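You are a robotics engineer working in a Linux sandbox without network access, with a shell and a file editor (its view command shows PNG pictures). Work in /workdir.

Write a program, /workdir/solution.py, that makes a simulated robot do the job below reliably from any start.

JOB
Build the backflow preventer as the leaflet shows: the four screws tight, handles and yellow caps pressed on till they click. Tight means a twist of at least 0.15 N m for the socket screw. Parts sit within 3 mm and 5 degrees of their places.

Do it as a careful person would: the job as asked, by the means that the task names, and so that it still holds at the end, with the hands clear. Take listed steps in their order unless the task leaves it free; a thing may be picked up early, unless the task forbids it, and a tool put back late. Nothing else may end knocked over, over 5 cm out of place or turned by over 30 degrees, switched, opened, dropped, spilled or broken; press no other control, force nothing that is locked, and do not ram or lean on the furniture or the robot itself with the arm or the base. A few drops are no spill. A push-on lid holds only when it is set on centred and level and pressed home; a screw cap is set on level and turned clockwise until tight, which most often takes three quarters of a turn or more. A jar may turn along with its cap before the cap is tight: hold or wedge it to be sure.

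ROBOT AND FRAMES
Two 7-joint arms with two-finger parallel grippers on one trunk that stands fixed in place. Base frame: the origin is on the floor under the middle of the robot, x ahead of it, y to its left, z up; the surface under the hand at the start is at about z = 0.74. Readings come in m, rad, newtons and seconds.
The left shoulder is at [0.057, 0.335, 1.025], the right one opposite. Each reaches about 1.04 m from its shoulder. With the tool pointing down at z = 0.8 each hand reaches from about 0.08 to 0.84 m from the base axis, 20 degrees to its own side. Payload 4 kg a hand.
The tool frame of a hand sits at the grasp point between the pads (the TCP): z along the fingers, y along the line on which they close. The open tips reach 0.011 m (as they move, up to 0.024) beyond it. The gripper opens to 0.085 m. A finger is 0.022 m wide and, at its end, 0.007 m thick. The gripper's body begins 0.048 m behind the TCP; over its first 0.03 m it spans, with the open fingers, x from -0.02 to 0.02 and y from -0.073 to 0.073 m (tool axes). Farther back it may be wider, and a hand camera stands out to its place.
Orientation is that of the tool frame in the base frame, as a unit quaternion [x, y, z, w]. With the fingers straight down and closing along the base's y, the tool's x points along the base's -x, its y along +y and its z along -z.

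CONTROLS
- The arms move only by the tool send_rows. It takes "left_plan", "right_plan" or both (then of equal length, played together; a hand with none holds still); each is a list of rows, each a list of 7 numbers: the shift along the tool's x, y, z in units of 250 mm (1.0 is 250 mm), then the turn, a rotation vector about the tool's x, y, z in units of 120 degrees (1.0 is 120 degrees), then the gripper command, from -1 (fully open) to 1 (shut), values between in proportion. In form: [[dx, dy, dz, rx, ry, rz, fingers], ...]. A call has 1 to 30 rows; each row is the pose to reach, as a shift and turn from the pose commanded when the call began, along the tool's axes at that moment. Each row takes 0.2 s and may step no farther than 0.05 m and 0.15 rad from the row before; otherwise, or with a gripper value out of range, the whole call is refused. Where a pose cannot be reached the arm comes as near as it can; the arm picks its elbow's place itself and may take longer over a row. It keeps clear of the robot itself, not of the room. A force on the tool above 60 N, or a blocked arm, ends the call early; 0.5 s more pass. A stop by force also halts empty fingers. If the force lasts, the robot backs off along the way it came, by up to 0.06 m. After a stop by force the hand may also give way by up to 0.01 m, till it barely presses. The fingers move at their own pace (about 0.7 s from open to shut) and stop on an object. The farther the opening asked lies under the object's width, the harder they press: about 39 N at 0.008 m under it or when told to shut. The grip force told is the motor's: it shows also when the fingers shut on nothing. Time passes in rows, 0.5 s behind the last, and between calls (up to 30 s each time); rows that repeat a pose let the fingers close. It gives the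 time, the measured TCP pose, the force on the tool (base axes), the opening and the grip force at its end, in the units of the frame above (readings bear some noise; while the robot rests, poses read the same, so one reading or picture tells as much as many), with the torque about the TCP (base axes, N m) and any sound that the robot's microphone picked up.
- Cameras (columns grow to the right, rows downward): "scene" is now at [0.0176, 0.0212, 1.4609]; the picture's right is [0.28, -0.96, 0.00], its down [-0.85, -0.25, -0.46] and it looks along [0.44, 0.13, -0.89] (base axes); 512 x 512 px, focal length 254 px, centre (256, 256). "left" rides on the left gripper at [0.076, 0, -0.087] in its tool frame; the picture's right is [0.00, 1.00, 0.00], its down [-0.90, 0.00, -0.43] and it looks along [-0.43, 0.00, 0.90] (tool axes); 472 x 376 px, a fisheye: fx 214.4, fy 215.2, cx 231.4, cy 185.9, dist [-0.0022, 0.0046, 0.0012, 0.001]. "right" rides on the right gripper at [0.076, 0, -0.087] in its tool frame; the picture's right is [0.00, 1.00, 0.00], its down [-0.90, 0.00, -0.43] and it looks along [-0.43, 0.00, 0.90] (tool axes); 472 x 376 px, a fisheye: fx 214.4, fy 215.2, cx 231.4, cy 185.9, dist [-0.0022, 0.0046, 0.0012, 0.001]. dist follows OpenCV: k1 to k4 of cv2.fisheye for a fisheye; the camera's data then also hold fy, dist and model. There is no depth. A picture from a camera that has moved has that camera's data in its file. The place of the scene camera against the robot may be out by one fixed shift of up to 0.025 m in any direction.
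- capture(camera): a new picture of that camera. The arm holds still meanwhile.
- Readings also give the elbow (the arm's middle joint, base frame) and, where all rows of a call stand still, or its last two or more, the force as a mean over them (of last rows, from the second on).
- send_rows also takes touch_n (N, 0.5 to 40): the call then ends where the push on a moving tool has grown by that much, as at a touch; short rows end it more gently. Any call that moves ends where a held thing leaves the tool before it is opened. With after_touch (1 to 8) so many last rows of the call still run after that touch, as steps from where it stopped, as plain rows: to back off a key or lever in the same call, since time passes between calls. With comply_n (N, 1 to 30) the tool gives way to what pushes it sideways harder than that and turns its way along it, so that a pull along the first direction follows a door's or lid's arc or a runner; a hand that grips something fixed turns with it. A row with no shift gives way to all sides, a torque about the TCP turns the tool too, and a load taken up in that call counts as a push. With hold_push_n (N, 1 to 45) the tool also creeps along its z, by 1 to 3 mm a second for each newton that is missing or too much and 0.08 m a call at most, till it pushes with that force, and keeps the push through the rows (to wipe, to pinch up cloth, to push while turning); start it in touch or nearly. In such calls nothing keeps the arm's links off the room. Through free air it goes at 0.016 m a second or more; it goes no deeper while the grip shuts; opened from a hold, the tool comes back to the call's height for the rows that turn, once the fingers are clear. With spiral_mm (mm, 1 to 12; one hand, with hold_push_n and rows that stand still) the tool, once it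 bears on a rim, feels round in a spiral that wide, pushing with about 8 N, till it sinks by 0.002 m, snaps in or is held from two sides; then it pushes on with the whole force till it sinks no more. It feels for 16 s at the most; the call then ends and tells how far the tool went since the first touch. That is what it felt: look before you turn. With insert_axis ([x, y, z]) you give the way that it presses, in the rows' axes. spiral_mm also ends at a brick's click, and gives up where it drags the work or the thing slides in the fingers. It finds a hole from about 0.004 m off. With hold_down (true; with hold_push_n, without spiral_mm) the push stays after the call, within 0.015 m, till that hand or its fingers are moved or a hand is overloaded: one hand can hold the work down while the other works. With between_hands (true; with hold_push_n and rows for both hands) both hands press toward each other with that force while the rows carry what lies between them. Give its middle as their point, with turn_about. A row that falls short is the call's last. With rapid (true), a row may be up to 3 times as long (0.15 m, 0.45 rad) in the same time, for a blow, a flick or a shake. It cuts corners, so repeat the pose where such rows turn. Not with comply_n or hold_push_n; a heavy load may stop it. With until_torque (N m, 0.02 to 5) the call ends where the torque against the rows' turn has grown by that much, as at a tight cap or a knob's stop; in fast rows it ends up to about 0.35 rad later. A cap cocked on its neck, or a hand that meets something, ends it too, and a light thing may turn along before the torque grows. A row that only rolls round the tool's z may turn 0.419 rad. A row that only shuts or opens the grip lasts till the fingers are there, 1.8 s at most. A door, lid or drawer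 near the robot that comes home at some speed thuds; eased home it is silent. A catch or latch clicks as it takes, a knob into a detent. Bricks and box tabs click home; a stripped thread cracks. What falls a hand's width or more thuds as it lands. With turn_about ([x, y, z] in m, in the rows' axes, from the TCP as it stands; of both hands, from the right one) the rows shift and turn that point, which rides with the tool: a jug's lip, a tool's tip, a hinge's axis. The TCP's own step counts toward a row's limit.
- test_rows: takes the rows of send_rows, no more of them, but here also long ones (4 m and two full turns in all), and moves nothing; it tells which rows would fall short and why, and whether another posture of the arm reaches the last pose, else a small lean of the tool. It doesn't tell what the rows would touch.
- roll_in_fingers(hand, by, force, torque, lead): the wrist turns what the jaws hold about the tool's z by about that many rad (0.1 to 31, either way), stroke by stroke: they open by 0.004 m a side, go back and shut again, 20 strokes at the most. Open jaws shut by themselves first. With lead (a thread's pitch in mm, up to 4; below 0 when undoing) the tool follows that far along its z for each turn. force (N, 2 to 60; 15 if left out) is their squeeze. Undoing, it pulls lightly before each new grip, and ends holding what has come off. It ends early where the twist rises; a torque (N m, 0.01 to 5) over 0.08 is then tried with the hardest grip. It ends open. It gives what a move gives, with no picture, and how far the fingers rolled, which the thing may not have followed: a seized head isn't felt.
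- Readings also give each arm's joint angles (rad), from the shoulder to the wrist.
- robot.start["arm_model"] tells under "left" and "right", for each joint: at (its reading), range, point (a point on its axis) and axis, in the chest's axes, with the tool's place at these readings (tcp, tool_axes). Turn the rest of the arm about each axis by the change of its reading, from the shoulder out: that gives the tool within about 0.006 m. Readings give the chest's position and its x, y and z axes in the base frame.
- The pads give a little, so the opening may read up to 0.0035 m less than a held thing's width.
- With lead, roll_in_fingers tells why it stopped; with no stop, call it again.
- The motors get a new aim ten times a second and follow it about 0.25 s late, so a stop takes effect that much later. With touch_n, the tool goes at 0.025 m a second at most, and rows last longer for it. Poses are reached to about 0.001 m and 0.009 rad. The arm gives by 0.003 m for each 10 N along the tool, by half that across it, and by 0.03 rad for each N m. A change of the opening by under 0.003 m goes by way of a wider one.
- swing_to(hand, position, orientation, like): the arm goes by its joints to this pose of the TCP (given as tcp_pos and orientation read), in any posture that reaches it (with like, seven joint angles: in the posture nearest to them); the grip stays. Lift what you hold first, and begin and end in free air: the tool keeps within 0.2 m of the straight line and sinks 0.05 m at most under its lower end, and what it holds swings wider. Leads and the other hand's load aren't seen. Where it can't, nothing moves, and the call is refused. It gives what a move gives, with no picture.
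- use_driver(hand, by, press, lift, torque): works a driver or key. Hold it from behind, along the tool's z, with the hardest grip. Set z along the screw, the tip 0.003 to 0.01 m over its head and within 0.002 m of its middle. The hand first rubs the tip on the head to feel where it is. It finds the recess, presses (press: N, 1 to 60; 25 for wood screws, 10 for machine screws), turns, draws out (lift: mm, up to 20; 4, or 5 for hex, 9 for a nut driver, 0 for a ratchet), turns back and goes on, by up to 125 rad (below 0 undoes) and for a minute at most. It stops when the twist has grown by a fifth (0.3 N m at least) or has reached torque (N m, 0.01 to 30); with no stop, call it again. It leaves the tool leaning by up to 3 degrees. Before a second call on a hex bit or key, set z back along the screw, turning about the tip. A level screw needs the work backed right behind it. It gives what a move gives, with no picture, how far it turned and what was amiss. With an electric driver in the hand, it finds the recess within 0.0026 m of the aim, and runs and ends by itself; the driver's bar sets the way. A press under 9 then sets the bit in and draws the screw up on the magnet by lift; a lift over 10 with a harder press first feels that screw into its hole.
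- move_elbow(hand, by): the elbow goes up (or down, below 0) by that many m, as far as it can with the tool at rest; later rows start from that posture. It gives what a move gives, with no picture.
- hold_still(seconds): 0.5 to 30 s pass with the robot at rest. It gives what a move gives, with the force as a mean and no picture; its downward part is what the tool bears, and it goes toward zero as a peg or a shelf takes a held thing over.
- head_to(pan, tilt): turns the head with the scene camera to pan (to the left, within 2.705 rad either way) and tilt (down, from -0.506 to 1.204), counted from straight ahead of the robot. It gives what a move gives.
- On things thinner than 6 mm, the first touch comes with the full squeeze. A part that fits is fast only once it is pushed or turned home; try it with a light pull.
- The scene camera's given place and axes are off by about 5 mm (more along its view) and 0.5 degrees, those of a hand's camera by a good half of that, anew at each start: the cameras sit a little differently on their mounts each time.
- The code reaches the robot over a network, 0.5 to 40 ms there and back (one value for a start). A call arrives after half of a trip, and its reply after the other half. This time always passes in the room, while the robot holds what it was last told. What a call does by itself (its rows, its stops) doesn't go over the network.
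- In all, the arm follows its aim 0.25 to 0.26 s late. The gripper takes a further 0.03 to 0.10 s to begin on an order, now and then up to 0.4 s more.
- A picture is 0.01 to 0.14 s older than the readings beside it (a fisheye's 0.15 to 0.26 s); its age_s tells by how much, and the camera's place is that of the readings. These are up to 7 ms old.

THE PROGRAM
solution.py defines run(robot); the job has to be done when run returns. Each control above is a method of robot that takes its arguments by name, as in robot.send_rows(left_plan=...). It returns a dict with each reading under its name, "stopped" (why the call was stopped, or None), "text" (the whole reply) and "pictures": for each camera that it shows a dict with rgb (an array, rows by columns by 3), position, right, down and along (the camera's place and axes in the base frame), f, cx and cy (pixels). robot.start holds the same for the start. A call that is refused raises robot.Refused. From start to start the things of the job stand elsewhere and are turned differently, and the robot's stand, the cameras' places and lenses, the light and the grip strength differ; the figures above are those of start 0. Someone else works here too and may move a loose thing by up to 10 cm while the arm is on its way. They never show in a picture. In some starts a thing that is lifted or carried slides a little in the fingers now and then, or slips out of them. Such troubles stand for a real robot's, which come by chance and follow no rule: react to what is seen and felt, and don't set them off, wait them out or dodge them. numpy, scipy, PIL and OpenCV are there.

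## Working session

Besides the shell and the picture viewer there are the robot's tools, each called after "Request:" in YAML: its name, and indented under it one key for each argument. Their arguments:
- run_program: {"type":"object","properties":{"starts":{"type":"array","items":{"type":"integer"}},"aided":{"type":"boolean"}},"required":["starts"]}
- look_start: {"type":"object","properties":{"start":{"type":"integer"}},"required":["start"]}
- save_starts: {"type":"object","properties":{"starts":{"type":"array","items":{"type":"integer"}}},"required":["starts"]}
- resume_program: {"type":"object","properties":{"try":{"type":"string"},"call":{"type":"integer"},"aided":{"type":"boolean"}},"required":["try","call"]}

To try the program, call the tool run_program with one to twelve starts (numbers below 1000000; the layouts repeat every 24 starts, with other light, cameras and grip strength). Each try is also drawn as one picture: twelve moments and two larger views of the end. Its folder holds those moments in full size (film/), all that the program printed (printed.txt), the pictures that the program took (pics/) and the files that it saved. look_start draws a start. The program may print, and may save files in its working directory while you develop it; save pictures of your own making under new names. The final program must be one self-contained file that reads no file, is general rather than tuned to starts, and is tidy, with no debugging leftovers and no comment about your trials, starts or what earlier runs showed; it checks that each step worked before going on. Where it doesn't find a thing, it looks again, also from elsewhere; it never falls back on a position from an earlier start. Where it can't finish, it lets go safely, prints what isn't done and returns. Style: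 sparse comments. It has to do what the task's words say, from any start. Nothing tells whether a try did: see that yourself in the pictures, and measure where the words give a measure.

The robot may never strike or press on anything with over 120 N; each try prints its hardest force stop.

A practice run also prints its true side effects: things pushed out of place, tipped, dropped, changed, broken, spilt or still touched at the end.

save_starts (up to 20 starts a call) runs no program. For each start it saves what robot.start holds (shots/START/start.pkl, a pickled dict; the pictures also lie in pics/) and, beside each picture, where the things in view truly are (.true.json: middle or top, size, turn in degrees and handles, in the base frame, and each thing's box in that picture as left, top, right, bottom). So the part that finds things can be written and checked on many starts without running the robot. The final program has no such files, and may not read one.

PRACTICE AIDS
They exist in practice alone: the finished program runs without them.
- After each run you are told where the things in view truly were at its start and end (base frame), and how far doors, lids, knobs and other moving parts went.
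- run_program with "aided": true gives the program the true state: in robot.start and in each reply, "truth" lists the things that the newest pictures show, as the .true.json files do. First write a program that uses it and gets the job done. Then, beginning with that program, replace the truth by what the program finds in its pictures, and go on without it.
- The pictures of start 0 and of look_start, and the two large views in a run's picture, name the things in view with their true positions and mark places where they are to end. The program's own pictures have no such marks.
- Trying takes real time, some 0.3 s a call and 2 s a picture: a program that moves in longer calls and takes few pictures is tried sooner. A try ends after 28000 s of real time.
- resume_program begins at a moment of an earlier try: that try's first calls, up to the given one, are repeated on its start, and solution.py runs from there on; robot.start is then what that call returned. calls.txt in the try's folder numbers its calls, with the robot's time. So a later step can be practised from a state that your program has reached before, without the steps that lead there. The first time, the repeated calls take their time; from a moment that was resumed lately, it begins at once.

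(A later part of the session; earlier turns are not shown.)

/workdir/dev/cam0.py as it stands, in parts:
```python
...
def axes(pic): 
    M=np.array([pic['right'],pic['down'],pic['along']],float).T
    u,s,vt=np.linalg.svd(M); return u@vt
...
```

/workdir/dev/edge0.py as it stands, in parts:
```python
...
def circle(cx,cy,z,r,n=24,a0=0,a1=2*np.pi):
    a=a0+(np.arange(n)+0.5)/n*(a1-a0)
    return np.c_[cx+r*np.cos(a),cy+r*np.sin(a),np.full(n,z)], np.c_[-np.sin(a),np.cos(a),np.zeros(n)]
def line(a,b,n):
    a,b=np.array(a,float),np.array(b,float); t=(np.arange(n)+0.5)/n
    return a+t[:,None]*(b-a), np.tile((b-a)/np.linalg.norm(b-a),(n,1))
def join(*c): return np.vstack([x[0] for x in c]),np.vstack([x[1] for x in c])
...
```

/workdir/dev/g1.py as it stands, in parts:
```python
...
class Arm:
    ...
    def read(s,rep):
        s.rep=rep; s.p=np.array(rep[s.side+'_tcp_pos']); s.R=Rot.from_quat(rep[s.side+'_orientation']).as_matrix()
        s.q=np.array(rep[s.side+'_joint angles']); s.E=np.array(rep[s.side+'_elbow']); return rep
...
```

View /workdir/v/a.png

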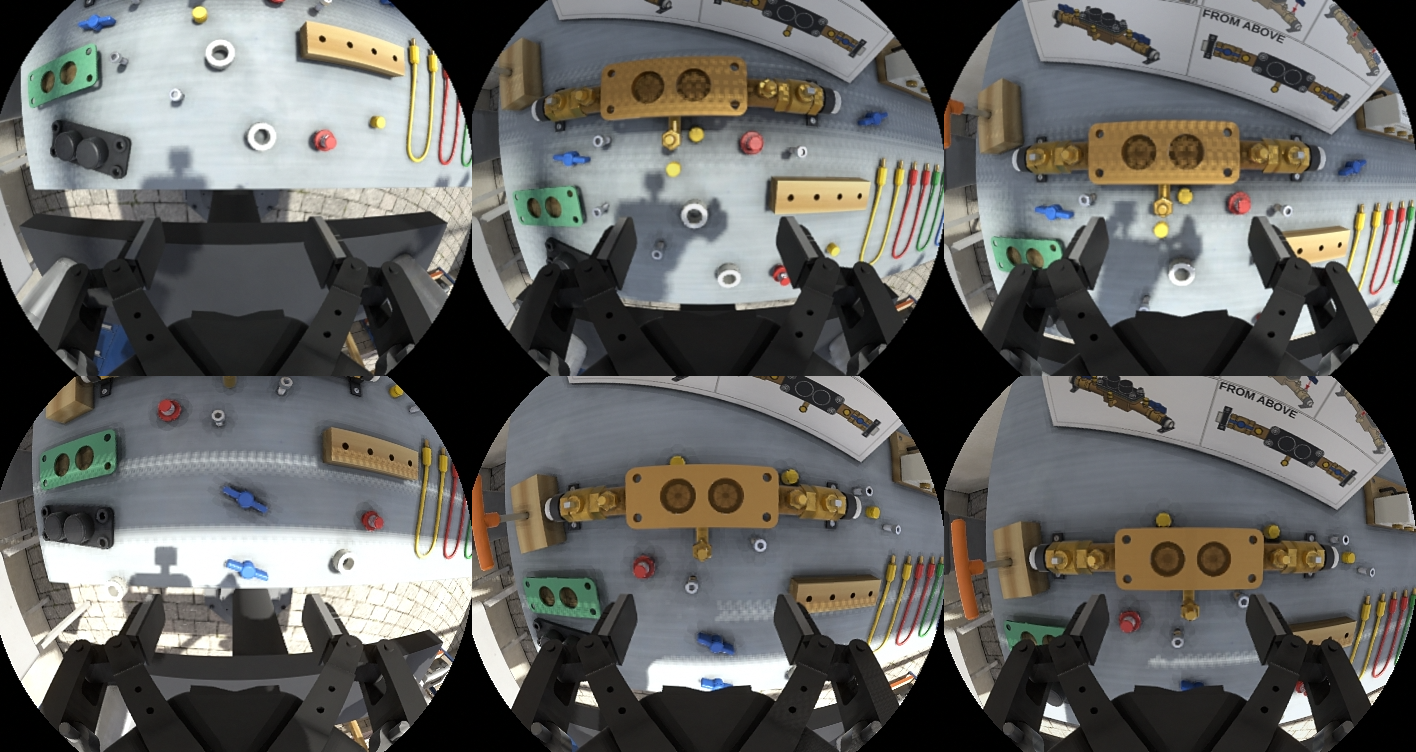

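```bash
cd /workdir; cat > dev/t10.py <<'E'
from cam0 import *
np.set_printoptions(precision=1,suppress=True,linewidth=170)
for s in range(0,24,2):
    st=pickle.load(open(f'shots/{s}/start.pkl','rb')); o=[]
    for side in('left','right'):
        R=Rot.from_quat(st[side+'_orientation']).as_matrix(); p=np.array(st[side+'_tcp_pos']); pic=st['pictures'][side]
        A=R.T@axes(pic)
        o+=[R.T@(pic['position']-p)*1000, (Rot.from_matrix(A)*Rot.from_matrix(np.array([[0,1,0],[-0.9026,0,-0.4305],[-0.4305,0,0.9026]]).T).inv()).as_rotvec()*1000]
    print(s,*o,(np.array(st['chest position'])-[0,0,1.025])*1000,np.array(st['chest axes'])[0]*1000,pic['f'],pic['cx'])
for s in (8,10,14,18,20,22):
    L=pickle.load(open(f'runs/016_start{s}/log.pkl','rb'))[1:]
    A=np.vstack([np.c_[R,np.eye(3)][:, :] for n,side,p,R,pic,tr in L]); y=np.concatenate([pic['position']-p for n,side,p,R,pic,tr in L])
    x=np.linalg.lstsq(A,y,rcond=None)[0]; print(s,x*1000,'res',np.abs(A@x-y).max()*1000)
    W=np.array([(Rot.from_matrix(R.T@axes(pic))*Rot.from_matrix(np.array([[0,1,0],[-0.9026,0,-0.4305],[-0.4305,0,0.9026]]).T).inv()).as_rotvec()*1000 for n,side,p,R,pic,tr in L]); print(W.mean(0),W.std(0))
E
python3 dev/t10.py
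```

```text
0 [ 75.8   0.6 -86.8] [0.8 0.4 1.9] [ 76.6  -0.7 -86.9] [1.4 1.9 1.9] [-0.2  0.2 -0.4] [1000.     0.4    0. ] 214.4 231.4
2 [ 76.2   0.8 -86.4] [ 0.   0.7 -0.6] [ 76.7  -1.1 -86.6] [ 0.5  0.1 -1.4] [ 0.   0.1 -0.1] [1000.     0.4    0. ] 214.4 231.4
4 [ 77.5  -0.7 -86.6] [ 0.6 -0.6 -1.1] [ 75.2   0.7 -86.7] [ 0.5 -0.1 -1.2] [-0.  -0.1 -0.2] [1000.    0.    0.] 214.4 231.4
6 [ 75.9   0.4 -86.6] [-0.   0.9 -0.5] [ 77.3  -0.4 -86.7] [-0.3  0.2 -0.6] [-0.  -0.  -0.1] [1000.     0.4    0. ] 214.4 231.4
8 [ 76.4   0.8 -86.5] [0.2 0.  1. ] [ 76.2  -0.9 -86.6] [ 0.3 -0.3  1. ] [ 0.1 -0.1 -0.3] [1000.    0.    0.] 214.4 231.4
10 [ 76.   -1.4 -86.4] [-0.4  2.1 -1.3] [ 76.5   1.1 -86.4] [-0.5  1.3 -0.7] [-0.1  0.1 -0.4] [1000.     0.4    0. ] 214.4 231.4
12 [ 77.3  -0.1 -86.7] [-0.1 -1.3  1.7] [ 76.1  -0.1 -86.2] [-0.3 -1.3 -0.5] [ 0.1  0.1 -0.2] [1000.     0.4    0. ] 214.4 231.4
14 [ 75.5   0.6 -86.5] [-0.6  0.2  1. ] [ 76.8  -0.2 -86.8] [0.7 0.9 1.2] [-0.  -0.1 -0.1] [1000.    0.    0.] 214.4 231.4
16 [ 75.4  -0.8 -86.7] [-1.   0.8 -1. ] [ 77.1   0.7 -86.8] [-1.5  0.3 -0.2] [-0.   0.1 -0.3] [1000.    0.    0.] 214.4 231.4
18 [ 75.8   0.7 -86.8] [2.4 1.  0.6] [ 76.8  -0.9 -86.9] [ 1.8 -0.1 -0.7] [ 0.1 -0.1 -0.1] [1000.    0.    0.] 214.4 231.4
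20 [ 77.1  -0.6 -86.7] [ 0.5  0.9 -0.4] [ 76.    0.6 -86.8] [-0.2 -0.2 -0.2] [ 0.1 -0.  -0.2] [1000.     0.4    0. ] 214.4 231.4
22 [ 75.5   0.4 -86.7] [-0.9  0.2  0.6] [ 77.   -0.7 -86.7] [-1.3  0.1  1.3] [ 0.  -0.2 -0.2] [1000.    0.    0.] 214.4 231.4
8 [ 76.2  -0.  -85.9  -0.1   0.9   0.7] res 0.4220352343360795
[-0.3  0.2  0.9] [1. 1. 1.]
10 [ 76.3  -0.1 -87.    0.2  -1.   -0.4] res 0.44576213619332283
[-0.  -0.6 -0.4] [1.3 1.5 1. ]
14 [ 76.4   0.1 -85.9  -0.9  -0.5   0.8] res 0.4163907188014515
[0.2 0.5 1.4] [0.9 0.6 0.9]
18 [ 76.3   0.1 -86.8   0.6   0.8  -0.2] res 0.33988405716051107
[-0.8  0.6 -0.4] [1.6 1.2 1.4]
20 [ 76.4  -0.  -87.1  -0.5  -0.9  -0.5] res 0.4042888014310214
[-0.4 -0.1  0.4] [0.8 0.8 0.8]
22 [ 76.2   0.  -86.    0.7   0.5   0.7] res 0.4706848191070173
[0.7 0.4 0.4] [0.8 1.4 0.4]
```

```bash
cd /workdir; head -40 dev/t5.py; echo ------; head -50 dev/t6.py; cat v/corr0.npy | head -0; python3 -c "
import numpy as np; print(np.load('v/corr0.npy'))"
```

```text
from edge0 import *
np.set_printoptions(precision=2,suppress=True,linewidth=150)
L=pickle.load(open('runs/005_start0/e2.pkl','rb'))
pics=[l[4] for l in L if l[0]=='flange']
def model(x):
    bx,by,bz,yaw,d,sr,cr=x[6:]; hl=0.069+d;hw=0.028+d;sx=0.018;sy=0.058;cx=0.021
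    m=join(line((-hw,-hl+.01,0),(-hw,hl-.01,0),30),line((hw,-hl+.01,0),(hw,hl-.01,0),30),line((-hw+.01,hl,0),(hw-.01,hl,0),12),line((-hw+.01,-hl,0),(hw-.01,-hl,0),12),
      *[circle(a*sx,b*sy,0,sr,12) for a in(-1,1) for b in(-1,1)],*[circle(0,b*cx,0,cr,30) for b in (-1,1)])
    return place(m,bx,by,bz,yaw)
x0=np.r_[np.zeros(6),0.495,0.14,0.799,0,0,0.0042,0.0157]
sig=np.r_[[0.003]*3,[0.006]*3,[0.02]*3,0.1,[0.003]*3]
x,r,E=fit(pics,model,x0,sig,reaches=(10,8,6,5,3,2,1.5,1.5))
print(x*1000); J=r.jac; print('sd',np.sqrt(np.diag(np.linalg.inv(J.T@J)))*sig*1000*0.3)
np.save('v/corr0.npy',x); corr=x[:6]; B=x[6:9]
S=[l[4] for l in L if l[0]=='stem']
def side(pic,c,w=360,h=240,res=0.0002):
    # vertical plane x = const through c, with grid in mm
    im=rect(pic,c,[0,-1,0],[0,0,-1],w,h,res,corr)
    for k in range(-8,9):
        u=int(round((w-1)/2+k*0.005/res)); cv2.line(im,(u,0),(u,6 if k%2 else 12),(255,0,0),1)
        if k%2==0: cv2.putText(im,'%.0f'%((c[1]-B[1]-k*0.005)*1000),(u-10,22),0,0.35,(255,0,0))
        v=int(round((h-1)/2+k*0.005/res)); cv2.line(im,(0,v),(w,v),(255,0,255),1) if k%2==0 and False else None
        cv2.line(im,(0,v),(8,v),(255,0,0),1); cv2.putText(im,'%.0f'%((c[2]-B[2]-k*0.005)*1000),(10,v+4),0,0.35,(255,0,0))
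    return im
ims=[side(S[2],B+[0,0.11,0]),side(S[6],B+[0,-0.11,0]),side(S[1],B+[0,0.11,0]),side(pics[7],B+[-0.05,0,0])]
for p,c in ((S[0],[0,0.11,0.002]),(S[4],[0,-0.11,0.002]),(pics[0],[-0.05,0,0.002]),(pics[8],[-0.05,0,0.002])):
    im=rect(p,B+c,[0,-1,0],[-1,0,0],360,240,0.0002,corr); cv2.drawMarker(im,(180,120),(255,0,0)); ims.append(im)
save('v/a.png',grid(ims,4))
------
from edge0 import *
L=pickle.load(open('runs/012_start0/log.pkl','rb'))
x=np.load('v/corr0.npy'); corr=x[:6]; B=x[6:9]
S=[l[4] for l in L if l[0]=='cover on']
def side(pic,c,w=720,h=300,res=0.00022):
    im=rect(pic,c,[0,-1,0],[0,0,-1],w,h,res,corr)
    for k in range(-16,17):
        u=int(round((w-1)/2+k*0.005/res)); cv2.line(im,(u,0),(u,6 if k%2 else 12),(255,0,0),1)
        if k%2==0: cv2.putText(im,'%.0f'%((c[1]-B[1]-k*0.005)*1000),(u-10,22),0,0.35,(255,0,0))
        v=int(round((h-1)/2+k*0.005/res))
        cv2.line(im,(0,v),(8,v),(255,0,0),1); cv2.putText(im,'%.0f'%((c[2]-B[2]-k*0.005)*1000),(10,v+4),0,0.35,(255,0,0))
    return im
g=lambda im:(255*(im/255.)**0.6).astype(np.uint8)
ims=[g(side(S[2],B+[-0.028,0,0.02])),g(rect(S[0],B+[0,0,0.016],[0,-1,0],[-1,0,0],720,300,0.00022,corr))]
H=[]
for n in ('check seat','check poppet','cover gasket','domed cover','socket screw'):
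    l=[l for l in L if l[0]==n]
    for k in (0,-1) if n!='socket screw' else (0,):
        H.append(l[k][4]['rgb'][::-1,::-1][70:310,96:384])
save('v/a.png',np.vstack([np.hstack(ims),grid(H,5)]))
np.set_printoptions(precision=2,suppress=True,linewidth=150)
def model(x):
    bx,by,yaw,zp,zb,rb,rh,zd,rd=x
    m=join(line((-.028,-.05,zp),(-.028,.05,zp),30),line((.028,-.05,zp),(.028,.05,zp),30),
      *[circle(a*.018,b*.058,zb,r,16) for a in(-1,1) for b in(-1,1) for r in (rb,rh)],*[circle(0,b*.021,zd,rd,40) for b in (-1,1)])
    return place(m,bx,by,0.8,yaw)
xx,r,E=fit(S,model,np.array([.4955,.141,0,.010,.016,.008,.0045,.035,.017]),[.002,.002,.03,.002,.002,.001,.001,.002,.002],reaches=(3,2,1.5,1.5),corr=corr); print(xx*1000)
[ 1.91516588e-04 -4.70442928e-04 -1.31477083e-03 -5.91832164e-03
  2.38663159e-03 -1.93081315e-03  4.95196667e-01  1.40958448e-01
  7.99954411e-01 -1.52675280e-03  2.88156506e-05  3.99025875e-03
  1.56973200e-02]
```

```bash
mkdir -p /workdir/src; cd /workdir; cat > src/a_geometry.py <<'E'
"""Builds the backflow preventer. Lengths are in mm, angles in rad, forces in N."""
import math
from itertools import product

import cv2
import numpy as np
from scipy import ndimage
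from scipy.optimize import least_squares
from scipy.spatial.transform import Rotation

PI = math.pi
UP = np.array([0.0, 0.0, 1.0])
TABLE = 740.0
FLANGE_HEIGHT = 60.0


class Failed(Exception):
    """A step did not work."""


# ---------------------------------------------------------------- frames

def frame(position=(0, 0, 0), axes=np.eye(3)):
    pose = np.eye(4)
    pose[:3, :3], pose[:3, 3] = axes, position
    return pose


def spin(x=0.0, y=0.0, z=0.0):
    return frame(axes=Rotation.from_rotvec([x, y, z]).as_matrix())


def at(x=0.0, y=0.0, z=0.0, yaw=0.0):
    c, s = math.cos(yaw), math.sin(yaw)
    return np.array([[c, -s, 0, x], [s, c, 0, y], [0, 0, 1, z], [0, 0, 0, 1.0]])


def inverse(pose):
    return frame(-pose[:3, 3] @ pose[:3, :3], pose[:3, :3].T)


def apply(pose, points):
    return np.asarray(points, float) @ pose[:3, :3].T + pose[:3, 3]


def shifted(pose, by):
    return frame(pose[:3, 3] + by, pose[:3, :3])


def heading(pose):
    return math.atan2(-pose[0, 1], pose[1, 1])


def angle_between(a, b):
    return math.acos(np.clip((np.sum(a[:3, :3] * b[:3, :3]) - 1) / 2, -1, 1))


def distance(a, b):
    return float(np.linalg.norm(a[:3, 3] - b[:3, 3]))


# ---------------------------------------------------------------- shapes

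def disc(radius, low, high, x=0, y=0):
    return x, y, radius, radius, radius, low, high


def slab(half_x, half_y, low, high, x=0, y=0, corner=0):
    return x, y, half_x, half_y, corner, low, high


def rim(x, y, half_x, half_y, corner, z, step):
    """Points and tangents along a level rectangle with rounded corners."""
    points, tangents = [], []
    for k, (sx, sy) in enumerate(((1, 1), (-1, 1), (-1, -1), (1, -1))):
        centre = np.array([x + sx * (half_x - corner), y + sy * (half_y - corner), z])
        count = math.ceil(corner * PI / 2 / step)
        for a in (k + (np.arange(count) + 0.5) / max(count, 1)) * PI / 2:
            points.append(centre + corner * np.array([math.cos(a), math.sin(a), 0]))
            tangents.append([-math.sin(a), math.cos(a), 0])
        a, length = (k + 1) * PI / 2, 2 * ((half_x, half_y)[k % 2] - corner)
        out, along = np.array([math.cos(a), math.sin(a), 0]), np.array([-math.sin(a), math.cos(a), 0])
        count = math.ceil(length / step)
        for s in (np.arange(count) + 0.5) / max(count, 1) * length:
            points.append(centre + corner * out + s * along)
            tangents.append(along)
    return np.array(points), np.array(tangents)


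class Shape:
    """A union of upright prisms. Holes are circles (x, y, radius, z) on their faces."""

    def __init__(self, prisms, holes=(), step=2.0):
        self.prisms, self.holes, self.step = np.array(prisms, float), list(holes), step
        self._rims = None

    def signed_distance(self, points):
        x, y, half_x, half_y, corner, low, high = self.prisms.T
        dx = np.abs(points[..., :1] - x) - half_x + corner
        dy = np.abs(points[..., 1:2] - y) - half_y + corner
        side = np.hypot(np.maximum(dx, 0), np.maximum(dy, 0)) + np.minimum(np.maximum(dx, dy), 0) - corner
        end = np.maximum(low - points[..., 2:], points[..., 2:] - high)
        return (np.hypot(np.maximum(side, 0), np.maximum(end, 0)) + np.minimum(np.maximum(side, end), 0)).min(-1)

    def hides(self, points, eye):
        """Which points the shape covers as seen from eye."""
        rays = eye - points
        rays /= np.linalg.norm(rays, axis=1, keepdims=True)
        reach = 1.2 * 1.28 ** np.arange(19)
        return (self.signed_distance(points[:, None] + reach[:, None] * rays[:, None]) < -0.05).any(1)

    def outline(self, eye):
        """Points and tangents of the edges that show from eye."""
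        if self._rims is None:
            self._rims = [rim(*p[:5], z, self.step) for p in self.prisms for z in p[5:]]
            self._rims += [rim(x, y, r, r, r, z, self.step) for x, y, r, z in self.holes]
        pieces = list(self._rims)
        for x, y, half_x, half_y, radius, low, high in self.prisms:
            way = eye[:2] - (x, y)
            if half_x == half_y == radius < np.linalg.norm(way):
                z = np.arange(low + 1, high - 0.5, self.step)
                for sign in (-1, 1):
                    a = math.atan2(way[1], way[0]) + sign * math.acos(radius / np.linalg.norm(way))
                    foot = (x + radius * math.cos(a), y + radius * math.sin(a), 0)
                    pieces.append((foot + z[:, None] * UP, np.tile(UP, (len(z), 1))))
        points, tangents = (np.vstack(p) for p in zip(*pieces))
        seen = (self.signed_distance(points) > -0.05) & ~self.hides(points, eye)
        return points[seen], tangents[seen]

    def surface(self, step=3.0):
        rings = []
        for x, y, half_x, half_y, corner, low, high in self.prisms:
            ring = rim(x, y, half_x, half_y, corner, 0, step)[0]
            ring = np.vstack([ring, [(x + a * half_x, y + b * half_y, 0) for a in (-1, 1) for b in (-1, 1)
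                                     if not corner] or ring[:1]])
            rings += [ring + z * UP for z in np.linspace(low, high, 2 + int((high - low) / step / 1.5))]
            for share in np.arange(0, 1, 2 * step / min(half_x, half_y)):
                rings.append((ring[::2] - (x, y, 0)) * share + (x, y, high))
        points = np.vstack(rings)
        return points[self.signed_distance(points) > -0.5]
E
cat > src/b_models.py <<'E'


BORES = [(0, -21), (0, 21)]
SCREW_HOLES = [(-18, 58), (18, -58), (18, 58), (-18, -58)]
STEMS = [(0, -130), (0, 130)]
COCKS = [(0, -90), (0, 90), (-50, 0)]

FLANGE = Shape([slab(28, 69, -0.2, 0, corner=8)], [(x, y, 15.7, 0) for x, y in BORES]
               + [(x, y, 4, 0) for x, y in SCREW_HOLES], step=3)
E
cat > src/c_vision.py <<'E'


# ---------------------------------------------------------------- pictures

class View:
    """A picture with its camera. The mount holds the camera's error: shift, then turn."""

    def __init__(self, picture, mount=np.zeros(6), blockers=()):
        left, _, right = np.linalg.svd(np.array([picture[k] for k in ("right", "down", "along")]).T)
        self.given = frame(1000 * np.array(picture["position"]), left @ right)
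        self.rgb = np.asarray(picture["rgb"], np.float32)
        self.focal = np.array([picture["f"], picture.get("fy", picture["f"])])
        self.centre = np.array([picture["cx"], picture["cy"]])
        self.fisheye = picture["dist"] if picture.get("model") == "fisheye" else None
        self.mount, self.blockers = mount, list(blockers)
        self.free = self.unblocked()

    def camera(self, mount=None):
        mount = self.mount if mount is None else mount
        return self.given @ shifted(spin(*mount[3:]), mount[:3])

    @property
    def eye(self):
        return self.camera()[:3, 3]

    def project(self, points, mount=None):
        q = apply(inverse(self.camera(mount)), points)
        if self.fisheye is None:
            scale = 1 / np.maximum(q[..., 2], 1)
        else:
            radius = np.maximum(np.hypot(q[..., 0], q[..., 1]), 1e-9)
            angle = np.arctan2(radius, q[..., 2])
            scale = angle * np.polyval([*self.fisheye[::-1], 1], angle ** 2) / radius
        return q[..., :2] * scale[..., None] * self.focal + self.centre

    def inside(self, pixels):
        height, width = self.rgb.shape[:2]
        within = (np.abs(pixels - (width / 2, height / 2)) < (width / 2 - 4, height / 2 - 4)).all(-1)
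        return within & ((self.fisheye is None) | (np.linalg.norm(pixels - self.centre, axis=-1) < 225))

    def unblocked(self):
        free = self.inside(np.dstack(np.indices(self.rgb.shape[:2])[::-1])).astype(np.uint8)
        for shape, pose in self.blockers:
            for x, y, half_x, half_y, _, low, high in shape.prisms:
                corners = list(product((x - half_x, x + half_x), (y - half_y, y + half_y), (low, high)))
                cv2.fillConvexPoly(free, cv2.convexHull(self.project(apply(pose, corners)).round().astype(np.int32)), 0)
        return cv2.erode(free, np.ones((5, 5))).astype(np.float32)

    def sample(self, pixels, image=None):
        pixels = pixels.astype(np.float32)
        return cv2.remap(self.rgb if image is None else image, pixels[..., 0], pixels[..., 1], cv2.INTER_CUBIC)

    def flatten(self, grid):
        """The picture on the points of grid, and where it shows them."""
        pixels = self.project(grid)
        return self.sample(pixels), self.sample(pixels, self.free) > 0.9

    def outline(self, shape, pose, others=()):
        """The edges of the placed shape that this picture can show, in the shape's own frame."""
        eye = self.eye
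        points, tangents = shape.outline(apply(inverse(pose), eye))
        world = apply(pose, points)
        seen = self.inside(self.project(world))
        for other, place in [*self.blockers, *others]:
            back = inverse(place)
            seen[seen] = ~other.hides(apply(back, world[seen]), apply(back, eye))
        return points[seen], tangents[seen]

    def edges(self, pose, points, tangents, reach):
        """For each point: the edge found across it within reach px, its normal, a weight and the way to it."""
        pixels = self.project(apply(pose, points))
        along = self.project(apply(pose, points + 0.1 * tangents)) - pixels
        along /= np.maximum(np.linalg.norm(along, axis=1, keepdims=True), 1e-9)
        normal = along[:, ::-1] * (1, -1)
        way = np.arange(-reach - 1.5, reach + 1.51, 0.25)
        across = pixels[:, None] + way[:, None] * normal[:, None]
        profile = sum(self.sample(across + side * along[:, None]) for side in (-0.8, 0, 0.8)) / 3
        slope = 4 * np.linalg.norm(ndimage.gaussian_filter1d(profile, 2.0, axis=1, order=1), axis=2)
        peak = np.zeros(slope.shape, bool)
        peak[:, 6:-6] = (slope[:, 6:-6] >= slope[:, 5:-7]) & (slope[:, 6:-6] > slope[:, 7:-5])
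        best = np.argmax(peak * np.sqrt(slope) * np.exp(-0.5 * (way / reach) ** 2), 1).clip(1, len(way) - 2)
        before, top, after = (slope[np.arange(len(best)), best + k] for k in (-1, 0, 1))
        offset = way[best] + 0.25 * np.clip(0.5 * (before - after) / np.minimum(before - 2 * top + after, -1e-6), -1, 1)
        weight = peak.any(1) * (top > 5) * np.minimum(top / 25, 1)
        return pixels + offset[:, None] * normal, normal, weight, offset


def plane(pose, half_x, half_y, step):
    """A grid of points in the xy plane of pose; rows run along y."""
    x, y = np.meshgrid(np.arange(-half_x, half_x + 0.01, step), np.arange(-half_y, half_y + 0.01, step))
    return apply(pose, np.dstack([x, y, 0 * x]))


def edge_field(image, blur=0.8):
    """Edge direction as a doubled angle, of length up to one whatever the contrast."""
    image = np.log(np.maximum(image, 0) + 25)
    slope = (ndimage.gaussian_filter(image, (blur, blur, 0), (0, 1, 0))
             + 1j * ndimage.gaussian_filter(image, (blur, blur, 0), (1, 0, 0)))
    return (slope ** 2).sum(2) / ((np.abs(slope) ** 2).sum(2) + (0.05 / blur) ** 2)


def edge_match(field, points, tangents, step):
    """How well level edges, centred on each cell in turn, agree with a flattened edge field."""
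    half = int(np.abs(points[:, :2]).max() / step) + 2
    kernel = np.zeros((2 * half + 1, 2 * half + 1), complex)
    column, row = np.round(points[:, :2] / step).astype(int).T + half
    np.add.at(kernel, (row, column), -(tangents[:, 0] + 1j * tangents[:, 1]) ** 2 / len(points))
    return sum(cv2.filter2D(part(field).astype(np.float32), -1, part(kernel).astype(np.float32),
                            borderType=cv2.BORDER_CONSTANT) for part in (np.real, np.imag))


def fit(views, shape, place, spread, reaches, others=(), mount=None):
    """Finds the numbers for which the shape at place(numbers) lies on the edges in the views.

    spread says how far from zero each may be; with mount, the last six correct the camera."""
    spread = np.array(spread, float)
    scaled = np.zeros(len(spread))
    for reach in reaches:
        pose = place(scaled * spread)
        found = []
        for view in views:
            points, tangents = view.outline(shape, pose, others)
            if len(points):
                found.append((view, points, *view.edges(pose, points, tangents, reach)[:3]))

        def errors(trial):
            moved = place(trial * spread)
            camera = None if mount is None else (trial * spread)[-6:]
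            return np.concatenate([weight * ((view.project(apply(moved, points), camera) - edge) * normal).sum(1)
                                   for view, points, edge, normal, weight in found] + [0.3 * trial])

        scaled = least_squares(errors, scaled, loss="cauchy", f_scale=max(0.3, reach / 5), max_nfev=8).x
        if mount is not None:
            mount[:] = (scaled * spread)[-6:]
    return scaled * spread
E
cat > dev/core.py <<'E'
import glob,pickle,time,json,sys
for _f in sorted(glob.glob('/workdir/src/*.py')): exec(compile(open(_f).read(),_f,'exec'),globals())
np.set_printoptions(precision=2,suppress=True,linewidth=170)
def save(name,im): cv2.imwrite(name,np.ascontiguousarray(np.clip(im,0,255).astype(np.uint8)[...,::-1]))
def tile(ims,cols):
    h=max(i.shape[0] for i in ims); w=max(i.shape[1] for i in ims)
    W=np.zeros((h*((len(ims)+cols-1)//cols),w*cols,3),np.uint8)
    for k,i in enumerate(ims):
        if i.ndim==2: i=np.dstack([i]*3)
        W[k//cols*h:k//cols*h+i.shape[0],k%cols*w:k%cols*w+i.shape[1]]=np.clip(i,0,255)
    return W
def crop(view,shape,pose,size=200,pad=1.35,others=(),dots=True,gamma=1.0):
    pts=view.project(apply(pose,shape.surface(5))); c=(pts.min(0)+pts.max(0))/2; h=max((pts.max(0)-pts.min(0)).max()/2*pad,8)
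    u=np.linspace(-h,h,size); im=view.sample(np.dstack(np.meshgrid(u,u))+c); im=np.ascontiguousarray((255*(np.clip(im,0,255)/255)**gamma).astype(np.uint8))
    if dots:
        for p in view.project(apply(pose,view.outline(shape,pose,others)[0])): 
            q=((p-c)/h+1)/2*(size-1); cv2.circle(im,(int(round(q[0])),int(round(q[1]))),0,(255,0,255),-1)
    return im
def label(im,t):
    im=np.ascontiguousarray(np.clip(im,0,255).astype(np.uint8)); cv2.putText(im,t,(2,11),0,0.38,(255,255,255),3); cv2.putText(im,t,(2,11),0,0.38,(200,0,0),1); return im
E
cat > dev/t11.py <<'E'
from core import *
B=pickle.load(open('v/B.pkl','rb'))
out={}
for s in (8,10,14,18,20,22):
    L=pickle.load(open(f'runs/016_start{s}/log.pkl','rb'))[1:]
    mount=np.zeros(6); V=[View(l[4],mount) for l in L]; t0=time.time()
    b=at(B[s][0]*1000+10,B[s][1]*1000,800,B[s][2])
    grid=plane(b,100,140,1.5); field=0
    for v in V[3:6]:
        im,ok=v.flatten(grid); field=field+edge_field(im,1.3)*ok/3
    P,T=FLANGE.outline(np.array([0,0,500.])); best=(-1,)
    for yaw in np.radians(np.arange(-8,9,2)):
        sc=edge_match(field,apply(at(yaw=yaw),P),apply(at(yaw=yaw),T),1.5); i=np.unravel_index(sc.argmax(),sc.shape)
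        if sc[i]>best[0]: best=(sc[i],at(*grid[i],B[s][2]+yaw))
    b=best[1]; t1=time.time()
    x=fit(V[3:],FLANGE,lambda x:b@at(*x[:4]),[10,10,3,0.05,3,3,3,.006,.006,.006],(6,4,3,2,1.5,1.5),mount=mount)
    b=b@at(*x[:4]); out[s]=(b,mount.copy())
    print(s,'%.2f'%best[0],x[:3],b[:3,3],'%.2f'%np.degrees(heading(b)),mount[:3],mount[3:]*1000,'%.1f %.1f'%(t1-t0,time.time()-t1),[round(float(np.median(np.abs(v.edges(b,*v.outline(FLANGE,b),1.5)[3]))),2) for v in V[3:]])
pickle.dump(out,open('v/cal.pkl','wb'))
E
python3 dev/t11.py
```

```text
8 0.80 [-0.21  1.13 -1.36] [545.29  40.63 798.64] -0.19 [-1.68  0.7   0.62] [1.37 1.05 4.47] 0.2 1.6 [0.2, 0.56, 0.17, 0.2, 0.19, 0.55, 0.19, 0.3, 0.56]
10 0.58 [ 0.32 -0.98  1.49] [494.82  39.02 801.49] -0.30 [-0.95  2.38 -5.97] [6.64 0.81 4.15] 0.1 1.5 [0.52, 0.65, 0.21, 0.59, 0.29, 0.14, 0.62, 0.99, 0.2]
14 0.80 [-2.44 -1.82  0.03] [594.56 -10.32 800.03] 0.03 [1.58 4.63 1.36] [11.57  4.51 -4.48] 0.1 1.3 [0.36, 0.33, 0.23, 0.22, 0.54, 0.27, 1.26, 0.77, 0.3]
18 0.77 [-3.44  2.97  1.15] [595.06  90.47 801.15] 0.13 [-0.43  1.45  2.81] [-0.97 -7.68 -4.43] 0.1 1.4 [0.77, 0.27, 0.13, 0.13, 0.16, 0.29, 0.32, 0.37, 0.21]
20 0.63 [ 1.12  2.14 -0.31] [644.62  89.64 799.69] -0.12 [-1.47  1.13 -3.09] [ 3.97 -0.4   1.92] 0.1 1.6 [0.12, 0.14, 0.18, 0.52, 0.24, 0.68, 0.9, 0.44, 0.7]
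22 0.78 [-3.38  3.02  2.74] [675.39 166.69 802.74] 44.94 [-1.51  5.73 -2.85] [ 3.05 -5.3  -4.58] 0.1 1.1 [0.44, 0.36, 0.19, 0.27, 0.25, 0.34, 0.28, 0.25]
```

```bash
cd /workdir; cat > src/d_arm.py <<'E'


# ---------------------------------------------------------------- arms

UPPER_ARM, FOREARM, WRIST = 420.8, 314.5, 309.6
CAMERA = np.array([76.3, 0.0, -86.6])
OPEN = 85.0


def tool(position, yaw, tilt=0.0):
    """A hand pose with a level closing line. At yaw 0 the camera is on the robot's side."""
    return at(*position, yaw) @ spin(y=PI - tilt)


def lean(pose):
    yaw = heading(pose)
    return math.atan2(pose[0, 2] * math.cos(yaw) + pose[1, 2] * math.sin(yaw), -pose[2, 2])


def fingertip(gap):
    """How far the fingers reach beyond the TCP."""
    return float(np.interp(gap, (0, 15, 31, 44, 56, 70, 85), (23.9, 24.1, 23.4, 21.9, 19.6, 16, 11)))


def hand_shape(gap):
    tip, half = fingertip(gap), gap / 2
    prisms = [slab(20, 45, -78, -48), disc(40, -160, -78), disc(48, -360, -160), slab(20, 20, -125, -85, x=76)]
    for s in (-1, 1):
        prisms += [slab(11, 3.75, tip - 30, tip, y=s * (half + 3.75)),
                   slab(20, 16, -60, tip - 30, y=s * (half + 16))]
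    return Shape(prisms)


def between(start, end, step=40.0, turn=None, turn_step=0.13):
    """Poses from start (left out) to end, turning by turn, else the short way round."""
    yaw, tilt = heading(start), lean(start)
    turn = (heading(end) - yaw + PI) % (2 * PI) - PI if turn is None else turn
    count = max(1, math.ceil(distance(start, end) / step), math.ceil(math.hypot(turn, lean(end) - tilt) / turn_step))
    return [tool(start[:3, 3] + s * (end[:3, 3] - start[:3, 3]), yaw + s * turn, tilt + s * (lean(end) - tilt))
            for s in np.arange(1, count + 1) / count]


class Arm:
    def __init__(self, robot, side):
        self.robot, self.side, self.sign = robot, side, 1 if side == "left" else -1
        points = robot.start["arm_model"][side]["point"]
        self.shoulder = 1000 * (np.array([*points[0][:2], points[1][2]]) + robot.start["chest position"])
        self.mount = np.zeros(6)
        self.offsets = []
        self.command = -1.0
        self.read(robot.start)

    def read(self, reply):
        self.reply, self.stopped = reply, reply["stopped"]
        self.reading = frame(1000 * np.array(reply[self.side + "_tcp_pos"]),
                             Rotation.from_quat(reply[self.side + "_orientation"]).as_matrix())
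        self.gap = 1000 * reply[self.side + "_finger_gap"]
        self.joints = np.array(reply[self.side + "_joint angles"])
        self.elbow = 1000 * np.array(reply[self.side + "_elbow"])
        self.force = np.array(reply.get(self.side + "_mean force", reply[self.side + "_ft_force"]))

    @property
    def pose(self):
        """The tool's pose, in the frame that the hand's camera reports."""
        return shifted(self.reading, np.mean(self.offsets[-6:], 0) if self.offsets else 0)

    def look(self):
        picture = self.robot.capture(camera=self.side)["pictures"][self.side]
        self.offsets.append(1000 * np.array(picture["position"]) - apply(self.reading, CAMERA))
        return View(picture, self.mount, [(hand_shape(self.gap), self.pose)])

    def ring(self, pose):
        """The wrist as seen from the shoulder, and the level distances at which it may be."""
        wrist = pose[:3, 3] - WRIST * pose[:3, 2] - self.shoulder
        return wrist, max(255, 135 + 0.75 * wrist[2]), math.sqrt(max(724 ** 2 - wrist[2] ** 2, 0))

    def spare_reach(self, pose):
        wrist, near, far = self.ring(pose)
        return min(math.hypot(*wrist[:2]) - near, far - math.hypot(*wrist[:2]))

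    def pulled_in(self, pose):
        wrist, near, far = self.ring(pose)
        level = math.hypot(*wrist[:2])
        return shifted(pose, wrist * (1, 1, 0) * (np.clip(level, near + 0.1, far - 0.1) / level - 1))

    def top_elbow(self, pose):
        wrist = self.ring(pose)[0]
        span = np.linalg.norm(wrist)
        along = (UPPER_ARM ** 2 - FOREARM ** 2 + span ** 2) / (2 * span)
        up = UP - wrist * wrist[2] / span ** 2
        return wrist * along / span + up / np.linalg.norm(up) * math.sqrt(max(UPPER_ARM ** 2 - along ** 2, 0))

    def spare_turn(self, pose):
        """How far the wrist's joints are from their stops when the elbow is up."""
        forearm = (self.ring(pose)[0] - self.top_elbow(pose)) @ pose[:3, :3] / FOREARM
        bend = math.acos(np.clip(forearm[2], -1, 1))
        return min(abs(math.atan2(forearm[1], -forearm[0])), 3 * (2.04 - bend), 2 * bend)

    def rows(self, poses):
        steps = [inverse(self.pose) @ pose for pose in poses]
        return [[*(step[:3, 3] / 250), *(Rotation.from_matrix(step[:3, :3]).as_rotvec() / math.radians(120))]
                for step in steps]

    def send(self, rows, **options):
        plan = [[*map(float, row), self.command] for row in rows]
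        self.read(self.robot.send_rows(**{self.side + "_plan": plan}, **options))

    def follow(self, poses, settle=2, **options):
        """Goes through the poses; any stop that was not asked for is a failure."""
        while poses:
            some, poses = between(self.pose, poses[0], 48, turn_step=0.145) + poses[1:16], poses[16:]
            self.send(self.rows(some + some[-1:] * (0 if poses else settle)), **options)
            if self.stopped and not options:
                raise Failed(f"the {self.side} arm was stopped: {self.stopped}")
            if not options and (distance(self.pose, some[-1]) > 12 or angle_between(self.pose, some[-1]) > 0.06):
                raise Failed(f"the {self.side} arm fell short")

    def move(self, pose, step=40.0, **options):
        self.follow(between(self.pose, pose, step), **options)

    def align(self, pose, point=(0, 0, 0), tolerance=0.35):
        """Brings a point that rides with the tool exactly to where pose puts it."""
        for attempt in range(7):
            error = apply(pose, point) - apply(self.pose, point)
            if math.hypot(*error[:2]) < tolerance + 0.03 * attempt and abs(error[2]) < 0.8 \
                    and angle_between(self.pose, pose) < 0.012:
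                return
            aim = pose if angle_between(self.pose, pose) > 0.006 else self.pose
            self.move(shifted(aim, apply(self.pose, point) - apply(aim, point) + error * (0.7 if attempt else 1)),
                      settle=0)

    def fingers(self, gap):
        self.command = float(np.clip(1 - 2 * gap / OPEN, -1, 1))
        self.send([[0] * 6])

    def swing(self, pose, joints):
        self.read(self.robot.swing_to(hand=self.side, position=list(map(float, pose[:3, 3] / 1000)), like=joints,
                                      orientation=list(map(float, Rotation.from_matrix(pose[:3, :3]).as_quat()))))

    def raise_elbow(self):
        missing = self.shoulder[2] + self.top_elbow(self.pose)[2] - self.elbow[2]
        if missing > 12:
            self.read(self.robot.move_elbow(hand=self.side, by=float(missing - 2) / 1000))

    def rest_pose(self):
        return tool((400, 580 * self.sign, 1000), PI + 0.63 * self.sign)

    def unfold(self):
        """From any posture in free air to the rest pose, with the elbow up."""
        self.swing(self.rest_pose(), [-0.63, 0.32, 0, 1.55, 0, 1.27, 0])
E
cat > dev/debug.py <<'E'


import pickle, time, traceback, builtins
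np.set_printoptions(precision=2, suppress=True, linewidth=170)
_LOGF = open('log.txt', 'w')
_CLOCK = [0.0, 0]
def log(*a):
    builtins.print('%6.1f #%d' % tuple(_CLOCK), *a, file=_LOGF, flush=True)
def extra(rep):
    return ' | '.join(l for l in rep['text'].split('\n') if l and not l.startswith(('time','left_','right_','chest','head','left joints','right joints')))
class Spy:
    def __init__(s, robot):
        s.r = robot; s.start = robot.start; s.Refused = robot.Refused; s.f = open('calls.pkl', 'wb')
        pickle.dump(('start', {}, robot.start), s.f)
    def __getattr__(s, name):
        def call(**kw):
            try: rep = getattr(s.r, name)(**kw)
            except s.Refused as e:
                log('REFUSED', name, e); pickle.dump((name, kw, str(e)), s.f); s.f.flush(); raise
            _CLOCK[0] = rep.get('time', _CLOCK[0]); _CLOCK[1] += 1
            pickle.dump((name, kw, rep), s.f); s.f.flush()
            if name != 'capture':
                side = kw.get('hand') or ('left' if 'left_plan' in kw else 'right')
                if side + '_tcp_pos' in rep:
                    opts = {k: v for k, v in kw.items() if 'plan' not in k and k not in ('hand', 'position', 'orientation', 'like')}
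                    log('    .', name, side[0], len(kw.get(side + '_plan', ())), opts or '', np.array(rep[side + '_tcp_pos']) * 1000, 'gap %.1f' % (rep[side + '_finger_gap'] * 1000),
                        'grip', rep[side + '_grip_force'], 'F', rep[side + '_ft_force'], 'T', rep[side + '_ft_torque'], 'q', np.array(rep[side + '_joint angles']), extra(rep)[:600])
            else: log('    . capture', kw['camera'])
            return rep
        return call
_run = run
def run(robot):
    try: _run(Spy(robot))
    except BaseException:
        log(traceback.format_exc()); raise
E
cat > dev/x1.py <<'E'

SH=[]
def run(robot):
    L,R=Arm(robot,'left'),Arm(robot,'right')
    for a in (L,R):
        a.move(shifted(a.pose,(-60,0,40))); a.unfold(); log(a.joints,a.elbow,a.shoulder+a.top_elbow(a.pose))
    B=at(495,141,800)
    def shot(a,name,pose=None,turn=None):
        if pose is not None: a.follow(between(a.pose,a.pulled_in(pose),turn=turn),settle=3)
        pic=robot.capture(camera=a.side); v=a.look(); SH.append((name,a.side,a.pose,a.gap,pic['pictures'][a.side],pic.get('truth'),L.pose,L.gap)); pickle.dump(SH,open('shots.pkl','wb'))
    for a in (R,L):
        a.move(tool((450,100*a.sign+50,950),PI))
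        for yaw,tilt,x,y,z in ((180,-0.35,-40,0,80),(240,0,-10,0,50),(180,0,-30,0,50),(120,0,-10,0,50),(70,0,-10,30,50),(90,-0.3,-10,-30,70)):
            shot(a,'flange',B@tool((x,y*a.sign,z),np.radians(yaw)*a.sign,tilt)); a.raise_elbow()
        a.move(shifted(a.pose,(-80,0,80)))
        if a is R: a.move(tool((400,-250,950),PI))
    # body from the side
    L.move(tool((400,141,950),PI/2)); L.move(tool((400,141,950),0.5))
    for y in (-130,-40,60,140):
        shot(L,'side',B@tool((-60,y,60),0.3,0.6))
    L.move(tool((420,141,950),PI/2))
    for y,yaw in ((-20,PI/2),(-120,PI/2)):
        shot(L,'end',B@tool((-20,y,70),yaw,0.6))
    # parts
    for name,c in (('poppet',(279,-63)),('seat',(210,-11)),('handle',(276,64)),('cap',(335,129)),('screw',(413,276)),('gasket',(354,308)),('cover',(260,381))):
        L.move(tool((L.pose[0,3],L.pose[1,3],880),heading(L.pose)))
        for yaw,tilt,z in ((90,0,800),(140,0.3,810),(200,-0.35,815),(250,0,800)):
            shot(L,name,tool((c[0],c[1],z+(25 if name in('gasket','cover','screw') else 0)),np.radians(yaw),tilt))
        L.move(shifted(L.pose,(0,0,50))); L.move(L.pulled_in(tool(L.pose[:3,3],PI))); L.raise_elbow()
    # the left hand, seen by the right
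    L.move(tool((450,150,950),PI)); L.move(tool((430,100,960),PI)); L.raise_elbow()
    R.move(tool((430,-200,1000),-PI/2)); R.move(tool((430,-200,1000),-PI/2,-0.5))
    R.move(tool((430,-150,950),-PI/2,-1.0)); R.raise_elbow()
    shot(R,'hand')
    L.fingers(25); shot(R,'hand')
    L.move(tool((430,100,960),PI/2)); shot(R,'hand')
    L.fingers(60); shot(R,'hand')
    L.fingers(85); shot(R,'hand')
    L.move(tool((430,100,960),PI)); L.move(tool((430,100,960),1.5*PI)); L.fingers(25); shot(R,'hand'); shot(L,'own')
E
cat > dev/build.sh <<'E'
cd /workdir; cat src/*.py $1 dev/debug.py > solution.py; python3 -m py_compile solution.py
E
sed -i 's/self.swing(self.rest_pose(), \[-0.63,/self.swing(self.rest_pose(), [-0.63,/' src/d_arm.py; bash dev/build.sh dev/x1.py
```

```text
(no output)
```

Request:
run_program:
  starts: [0]
  aided: true

```text
start 0: the program ran to its end; ended at 246 s after 204 calls; force stops 0; side effects: none; picture: runs/017_start0/film.png
truly, at the start (base frame, m): check seat middle [0.21, -0.011, 0.75], turned -173.0 degrees; check poppet middle [0.279, -0.063, 0.756], turned -110.0 degrees; check seat middle [0.447, 0.202, 0.75], turned -72.0 degrees; check poppet middle [0.249, -0.111, 0.756], turned 81.0 degrees; cover gasket middle [0.354, 0.308, 0.759], turned -86.0 degrees; domed cover middle [0.26, 0.381, 0.756], turned 101.0 degrees; socket screw middle [0.413, 0.276, 0.756], turned 174.0 degrees; socket screw middle [0.477, -0.086, 0.756], turned 16.0 degrees; socket screw middle [0.32, -0.137, 0.756], turned -89.0 degrees; socket screw middle [0.302, -0.181, 0.756], turned -85.0 degrees; wing handle middle [0.444, 0.059, 0.749], turned -75.0 degrees; wing handle middle [0.276, 0.064, 0.749], turned 59.0 degrees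; test cap middle [0.434, 0.127, 0.748], turned -11.0 degrees; test cap middle [0.324, 0.179, 0.748], turned 58.0 degrees; test cap middle [0.335, 0.129, 0.748], turned 53.0 degrees; tee hex key middle [0.498, 0.356, 0.808], turned -2.0 degrees
truly, at the end (base frame, m): check seat middle [0.21, -0.011, 0.75], turned -173.0 degrees; check poppet middle [0.279, -0.063, 0.756], turned -110.0 degrees; check seat middle [0.447, 0.202, 0.75], turned -72.0 degrees; check poppet middle [0.249, -0.111, 0.756], turned 81.0 degrees; cover gasket middle [0.354, 0.308, 0.759], turned -86.0 degrees; domed cover middle [0.26, 0.381, 0.756], turned 101.0 degrees; socket screw middle [0.413, 0.276, 0.756], turned 174.0 degrees; socket screw middle [0.477, -0.086, 0.756], turned 16.0 degrees; socket screw middle [0.32, -0.137, 0.756], turned -89.0 degrees; socket screw middle [0.302, -0.181, 0.756], turned -85.0 degrees; wing handle middle [0.444, 0.059, 0.749], turned -75.0 degrees; wing handle middle [0.276, 0.064, 0.749], turned 59.0 degrees; test cap middle [0.434, 0.127, 0.748], turned -11.0 degrees; test cap middle [0.324, 0.179, 0.748], turned 58.0 degrees; test cap middle [0.335, 0.129, 0.748], turned 53.0 degrees; yellow plug middle [0.412, -0.16, 0.747], turned -90.0 degrees
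```

```bash
cd /workdir; grep -v "\. capture" runs/017_start0/log.txt | head -12 | cut -c1-330; grep move_elbow runs/017_start0/log.txt | head -5 | cut -c1-330; cat > dev/t12.py <<'E'
from core import *
S=pickle.load(open('runs/017_start0/shots.pkl','rb'))
M={}
for side in('right','left'):
    mount=np.zeros(6); V=[View(s[4],mount,[(hand_shape(s[3]),s[2])]) for s in S if s[0]=='flange' and s[1]==side]; b=at(495,141,800)
    x=fit(V,FLANGE,lambda x:b@at(*x[:4]),[10,10,3,0.05,3,3,3,.006,.006,.006],(8,6,4,3,2,1.5,1.5),mount=mount)
    b=b@at(*x[:4]); M[side]=mount
    print(side,b[:3,3],'%.2f'%np.degrees(heading(b)),mount[:3],mount[3:]*1000,[round(float(np.median(np.abs(v.edges(b,*v.outline(FLANGE,b),1.5)[3]))),2) for v in V])
pickle.dump((M,b),open('v/cal0.pkl','wb'))
ims=[]
for s in S:
    if s[0]=='hand':
        v=View(s[4],M['right']); P=s[6]; d=inverse(P)@np.r_[v.eye,1]
        ax=1 if abs(d[0])>abs(d[1]) else 0
        u=np.arange(-110,110,0.6); w=np.arange(-190,40,0.6); U,W=np.meshgrid(u,w); G=np.zeros(U.shape+(3,)); G[...,ax]=U; G[...,2]=W
        im=np.ascontiguousarray((255*(np.clip(v.flatten(apply(P,G))[0],0,255)/255)**0.6).astype(np.uint8))
        for k in range(-100,101,20): x=int((k+110)/0.6); cv2.line(im,(x,0),(x,8),(255,0,0)); cv2.putText(im,str(k),(x-10,18),0,0.3,(255,0,0))
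        for k in range(-180,41,20): y=int((k+190)/0.6); cv2.line(im,(0,y),(8,y),(255,0,0)); cv2.putText(im,str(k),(10,y+3),0,0.3,(255,0,0))
        ims.append(im); print(d[:3],s[7])
save('v/a.png',tile(ims,3))
E
python3 dev/t12.py
```

```text
   1.4 #1     . send_rows l 4  [ 471.3  274.3 1052.2] gap 85.3 grip 0.0 F [0.3, 0.2, -0.3] T [-0.01, -0.04, -0.02] q [-0.68  0.62 -1.41  1.51  0.61  1.53  2.41] 
   9.1 #2     . swing_to l 0  [ 400.1  580.2 1000. ] gap 85.3 grip 0.0 F [0.5, 0.2, 0.8] T [-0.01, -0.02, -0.03] q [-0.7   0.32 -0.09  1.63  0.03  1.2  -0.02] 
   9.1 #2 [-0.7   0.32 -0.09  1.63  0.03  1.2  -0.02] [ 154.5  418.  1424.8] [ 164.3   406.97 1424.92]
  10.4 #3     . send_rows r 4  [ 389.7  -86.4 1089.3] gap 85.5 grip 0.1 F [-0.1, 0.8, -0.2] T [0.01, 0.0, 0.01] q [ 0.33  0.26 -0.41  1.44  0.1   1.46  2.41] 
  18.0 #4     . swing_to r 0  [ 399.7 -580.   999.6] gap 85.5 grip 0.0 F [0.3, -0.4, -0.5] T [0.02, -0.02, -0.02] q [-0.66  0.31 -0.03  1.64  0.01  1.19  0.  ] 
  18.0 #4 [-0.66  0.31 -0.03  1.64  0.01  1.19  0.  ] [ 156.5 -414.4 1425.6] [ 163.32 -406.37 1425.22]
  21.8 #5     . send_rows r 16  [447.4 -50.1 950.2] gap 85.5 grip 0.1 F [0.6, -0.7, -0.2] T [-0.01, 0.01, -0.04] q [ 0.34  0.53 -0.44  1.52  0.23  1.15 -0.82] 
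  24.1 #6     . send_rows r 9  [455.2 141.2 878.7] gap 85.5 grip 0.1 F [0.2, 0.7, 0.0] T [0.03, 0.0, 0.01] q [ 0.91  0.76 -0.2   1.38  0.57  0.91 -1.37] 
  27.1 #9     . send_rows r 12  [487.1 141.  850.4] gap 85.5 grip 0.1 F [-0.6, 0.1, 0.1] T [-0.02, 0.01, -0.05] q [ 0.77  0.95 -0.14  0.98  0.13  1.21 -1.95] 
  30.1 #12     . send_rows r 12  [465.3 143.  850. ] gap 85.5 grip 0.0 F [-0.2, -0.1, 0.0] T [0.0, -0.01, 0.0] q [ 0.7   0.95 -0.39  1.04  0.34  1.21 -1.06] 
  33.1 #15     . send_rows r 12  [485.5 141.6 849.8] gap 85.5 grip 0.1 F [0.0, -0.5, -1.1] T [-0.02, 0.0, 0.02] q [ 0.6   1.03 -0.62  0.97  0.54  1.28 -0.07] 
  34.7 #18     . move_elbow r 0 {'by': 0.02340357257065557} [485.7 141.7 850.1] gap 85.5 grip 0.1 F [0.1, -0.5, 0.2] T [-0.01, -0.05, 0.0] q [ 0.73  0.96 -0.27  0.98  0.23  1.22  0.09] 
  34.7 #18     . move_elbow r 0 {'by': 0.02340357257065557} [485.7 141.7 850.1] gap 85.5 grip 0.1 F [0.1, -0.5, 0.2] T [-0.01, -0.05, 0.0] q [ 0.73  0.96 -0.27  0.98  0.23  1.22  0.09] 
  38.5 #22     . move_elbow r 0 {'by': 0.012116742904533566} [485.6 112.1 849.4] gap 85.5 grip 0.0 F [0.7, 0.2, 0.4] T [0.0, 0.0, 0.02] q [ 0.67  0.92 -0.29  1.1   0.25  1.16  0.97] 
  57.8 #38     . move_elbow l 0 {'by': 0.011045661881915522} [464.1 140.2 850.3] gap 85.3 grip 0.1 F [0.9, 0.3, 0.4] T [-0.05, 0.05, 0.01] q [ 0.24  0.58 -0.29  1.79  0.22  0.8  -0.63] 
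  62.0 #42     . move_elbow l 0 {'by': 0.01456685044614619} [485.6 140.6 849.2] gap 85.3 grip 0.0 F [-0.3, 0.5, 0.4] T [0.0, 0.01, 0.01] q [ 0.2   0.63 -0.33  1.71  0.26  0.85  0.39] 
  65.7 #46     . move_elbow l 0 {'by': 0.01220881159002488} [483.8 169.3 850.2] gap 85.3 grip 0.0 F [-1.1, 0.1, -0.2] T [-0.01, 0.01, 0.03] q [ 0.08  0.61 -0.41  1.76  0.32  0.83  1.27] 
right [494.41 139.29 800.25] -0.02 [-0.51  2.2  -4.53] [ 5.86 -0.02 -1.84] [0.23, 0.18, 0.22, 0.25, 0.19, 0.26]
left [495.26 140.86 799.82] -0.21 [ 1.21  0.05 -1.11] [-3.28 -3.32 -1.76] [0.21, 0.19, 0.17, 0.19, 0.21, 0.16]
[  -0.71  287.08 -104.74] 85.3
[  -0.71  287.08 -104.94] 24.8
[ 285.88    1.62 -102.61] 24.8
[ 286.57    1.42 -101.8 ] 59.9
[ 286.28    1.42 -102.71] 85.2
[-285.77   -1.21 -103.41] 25.6
```

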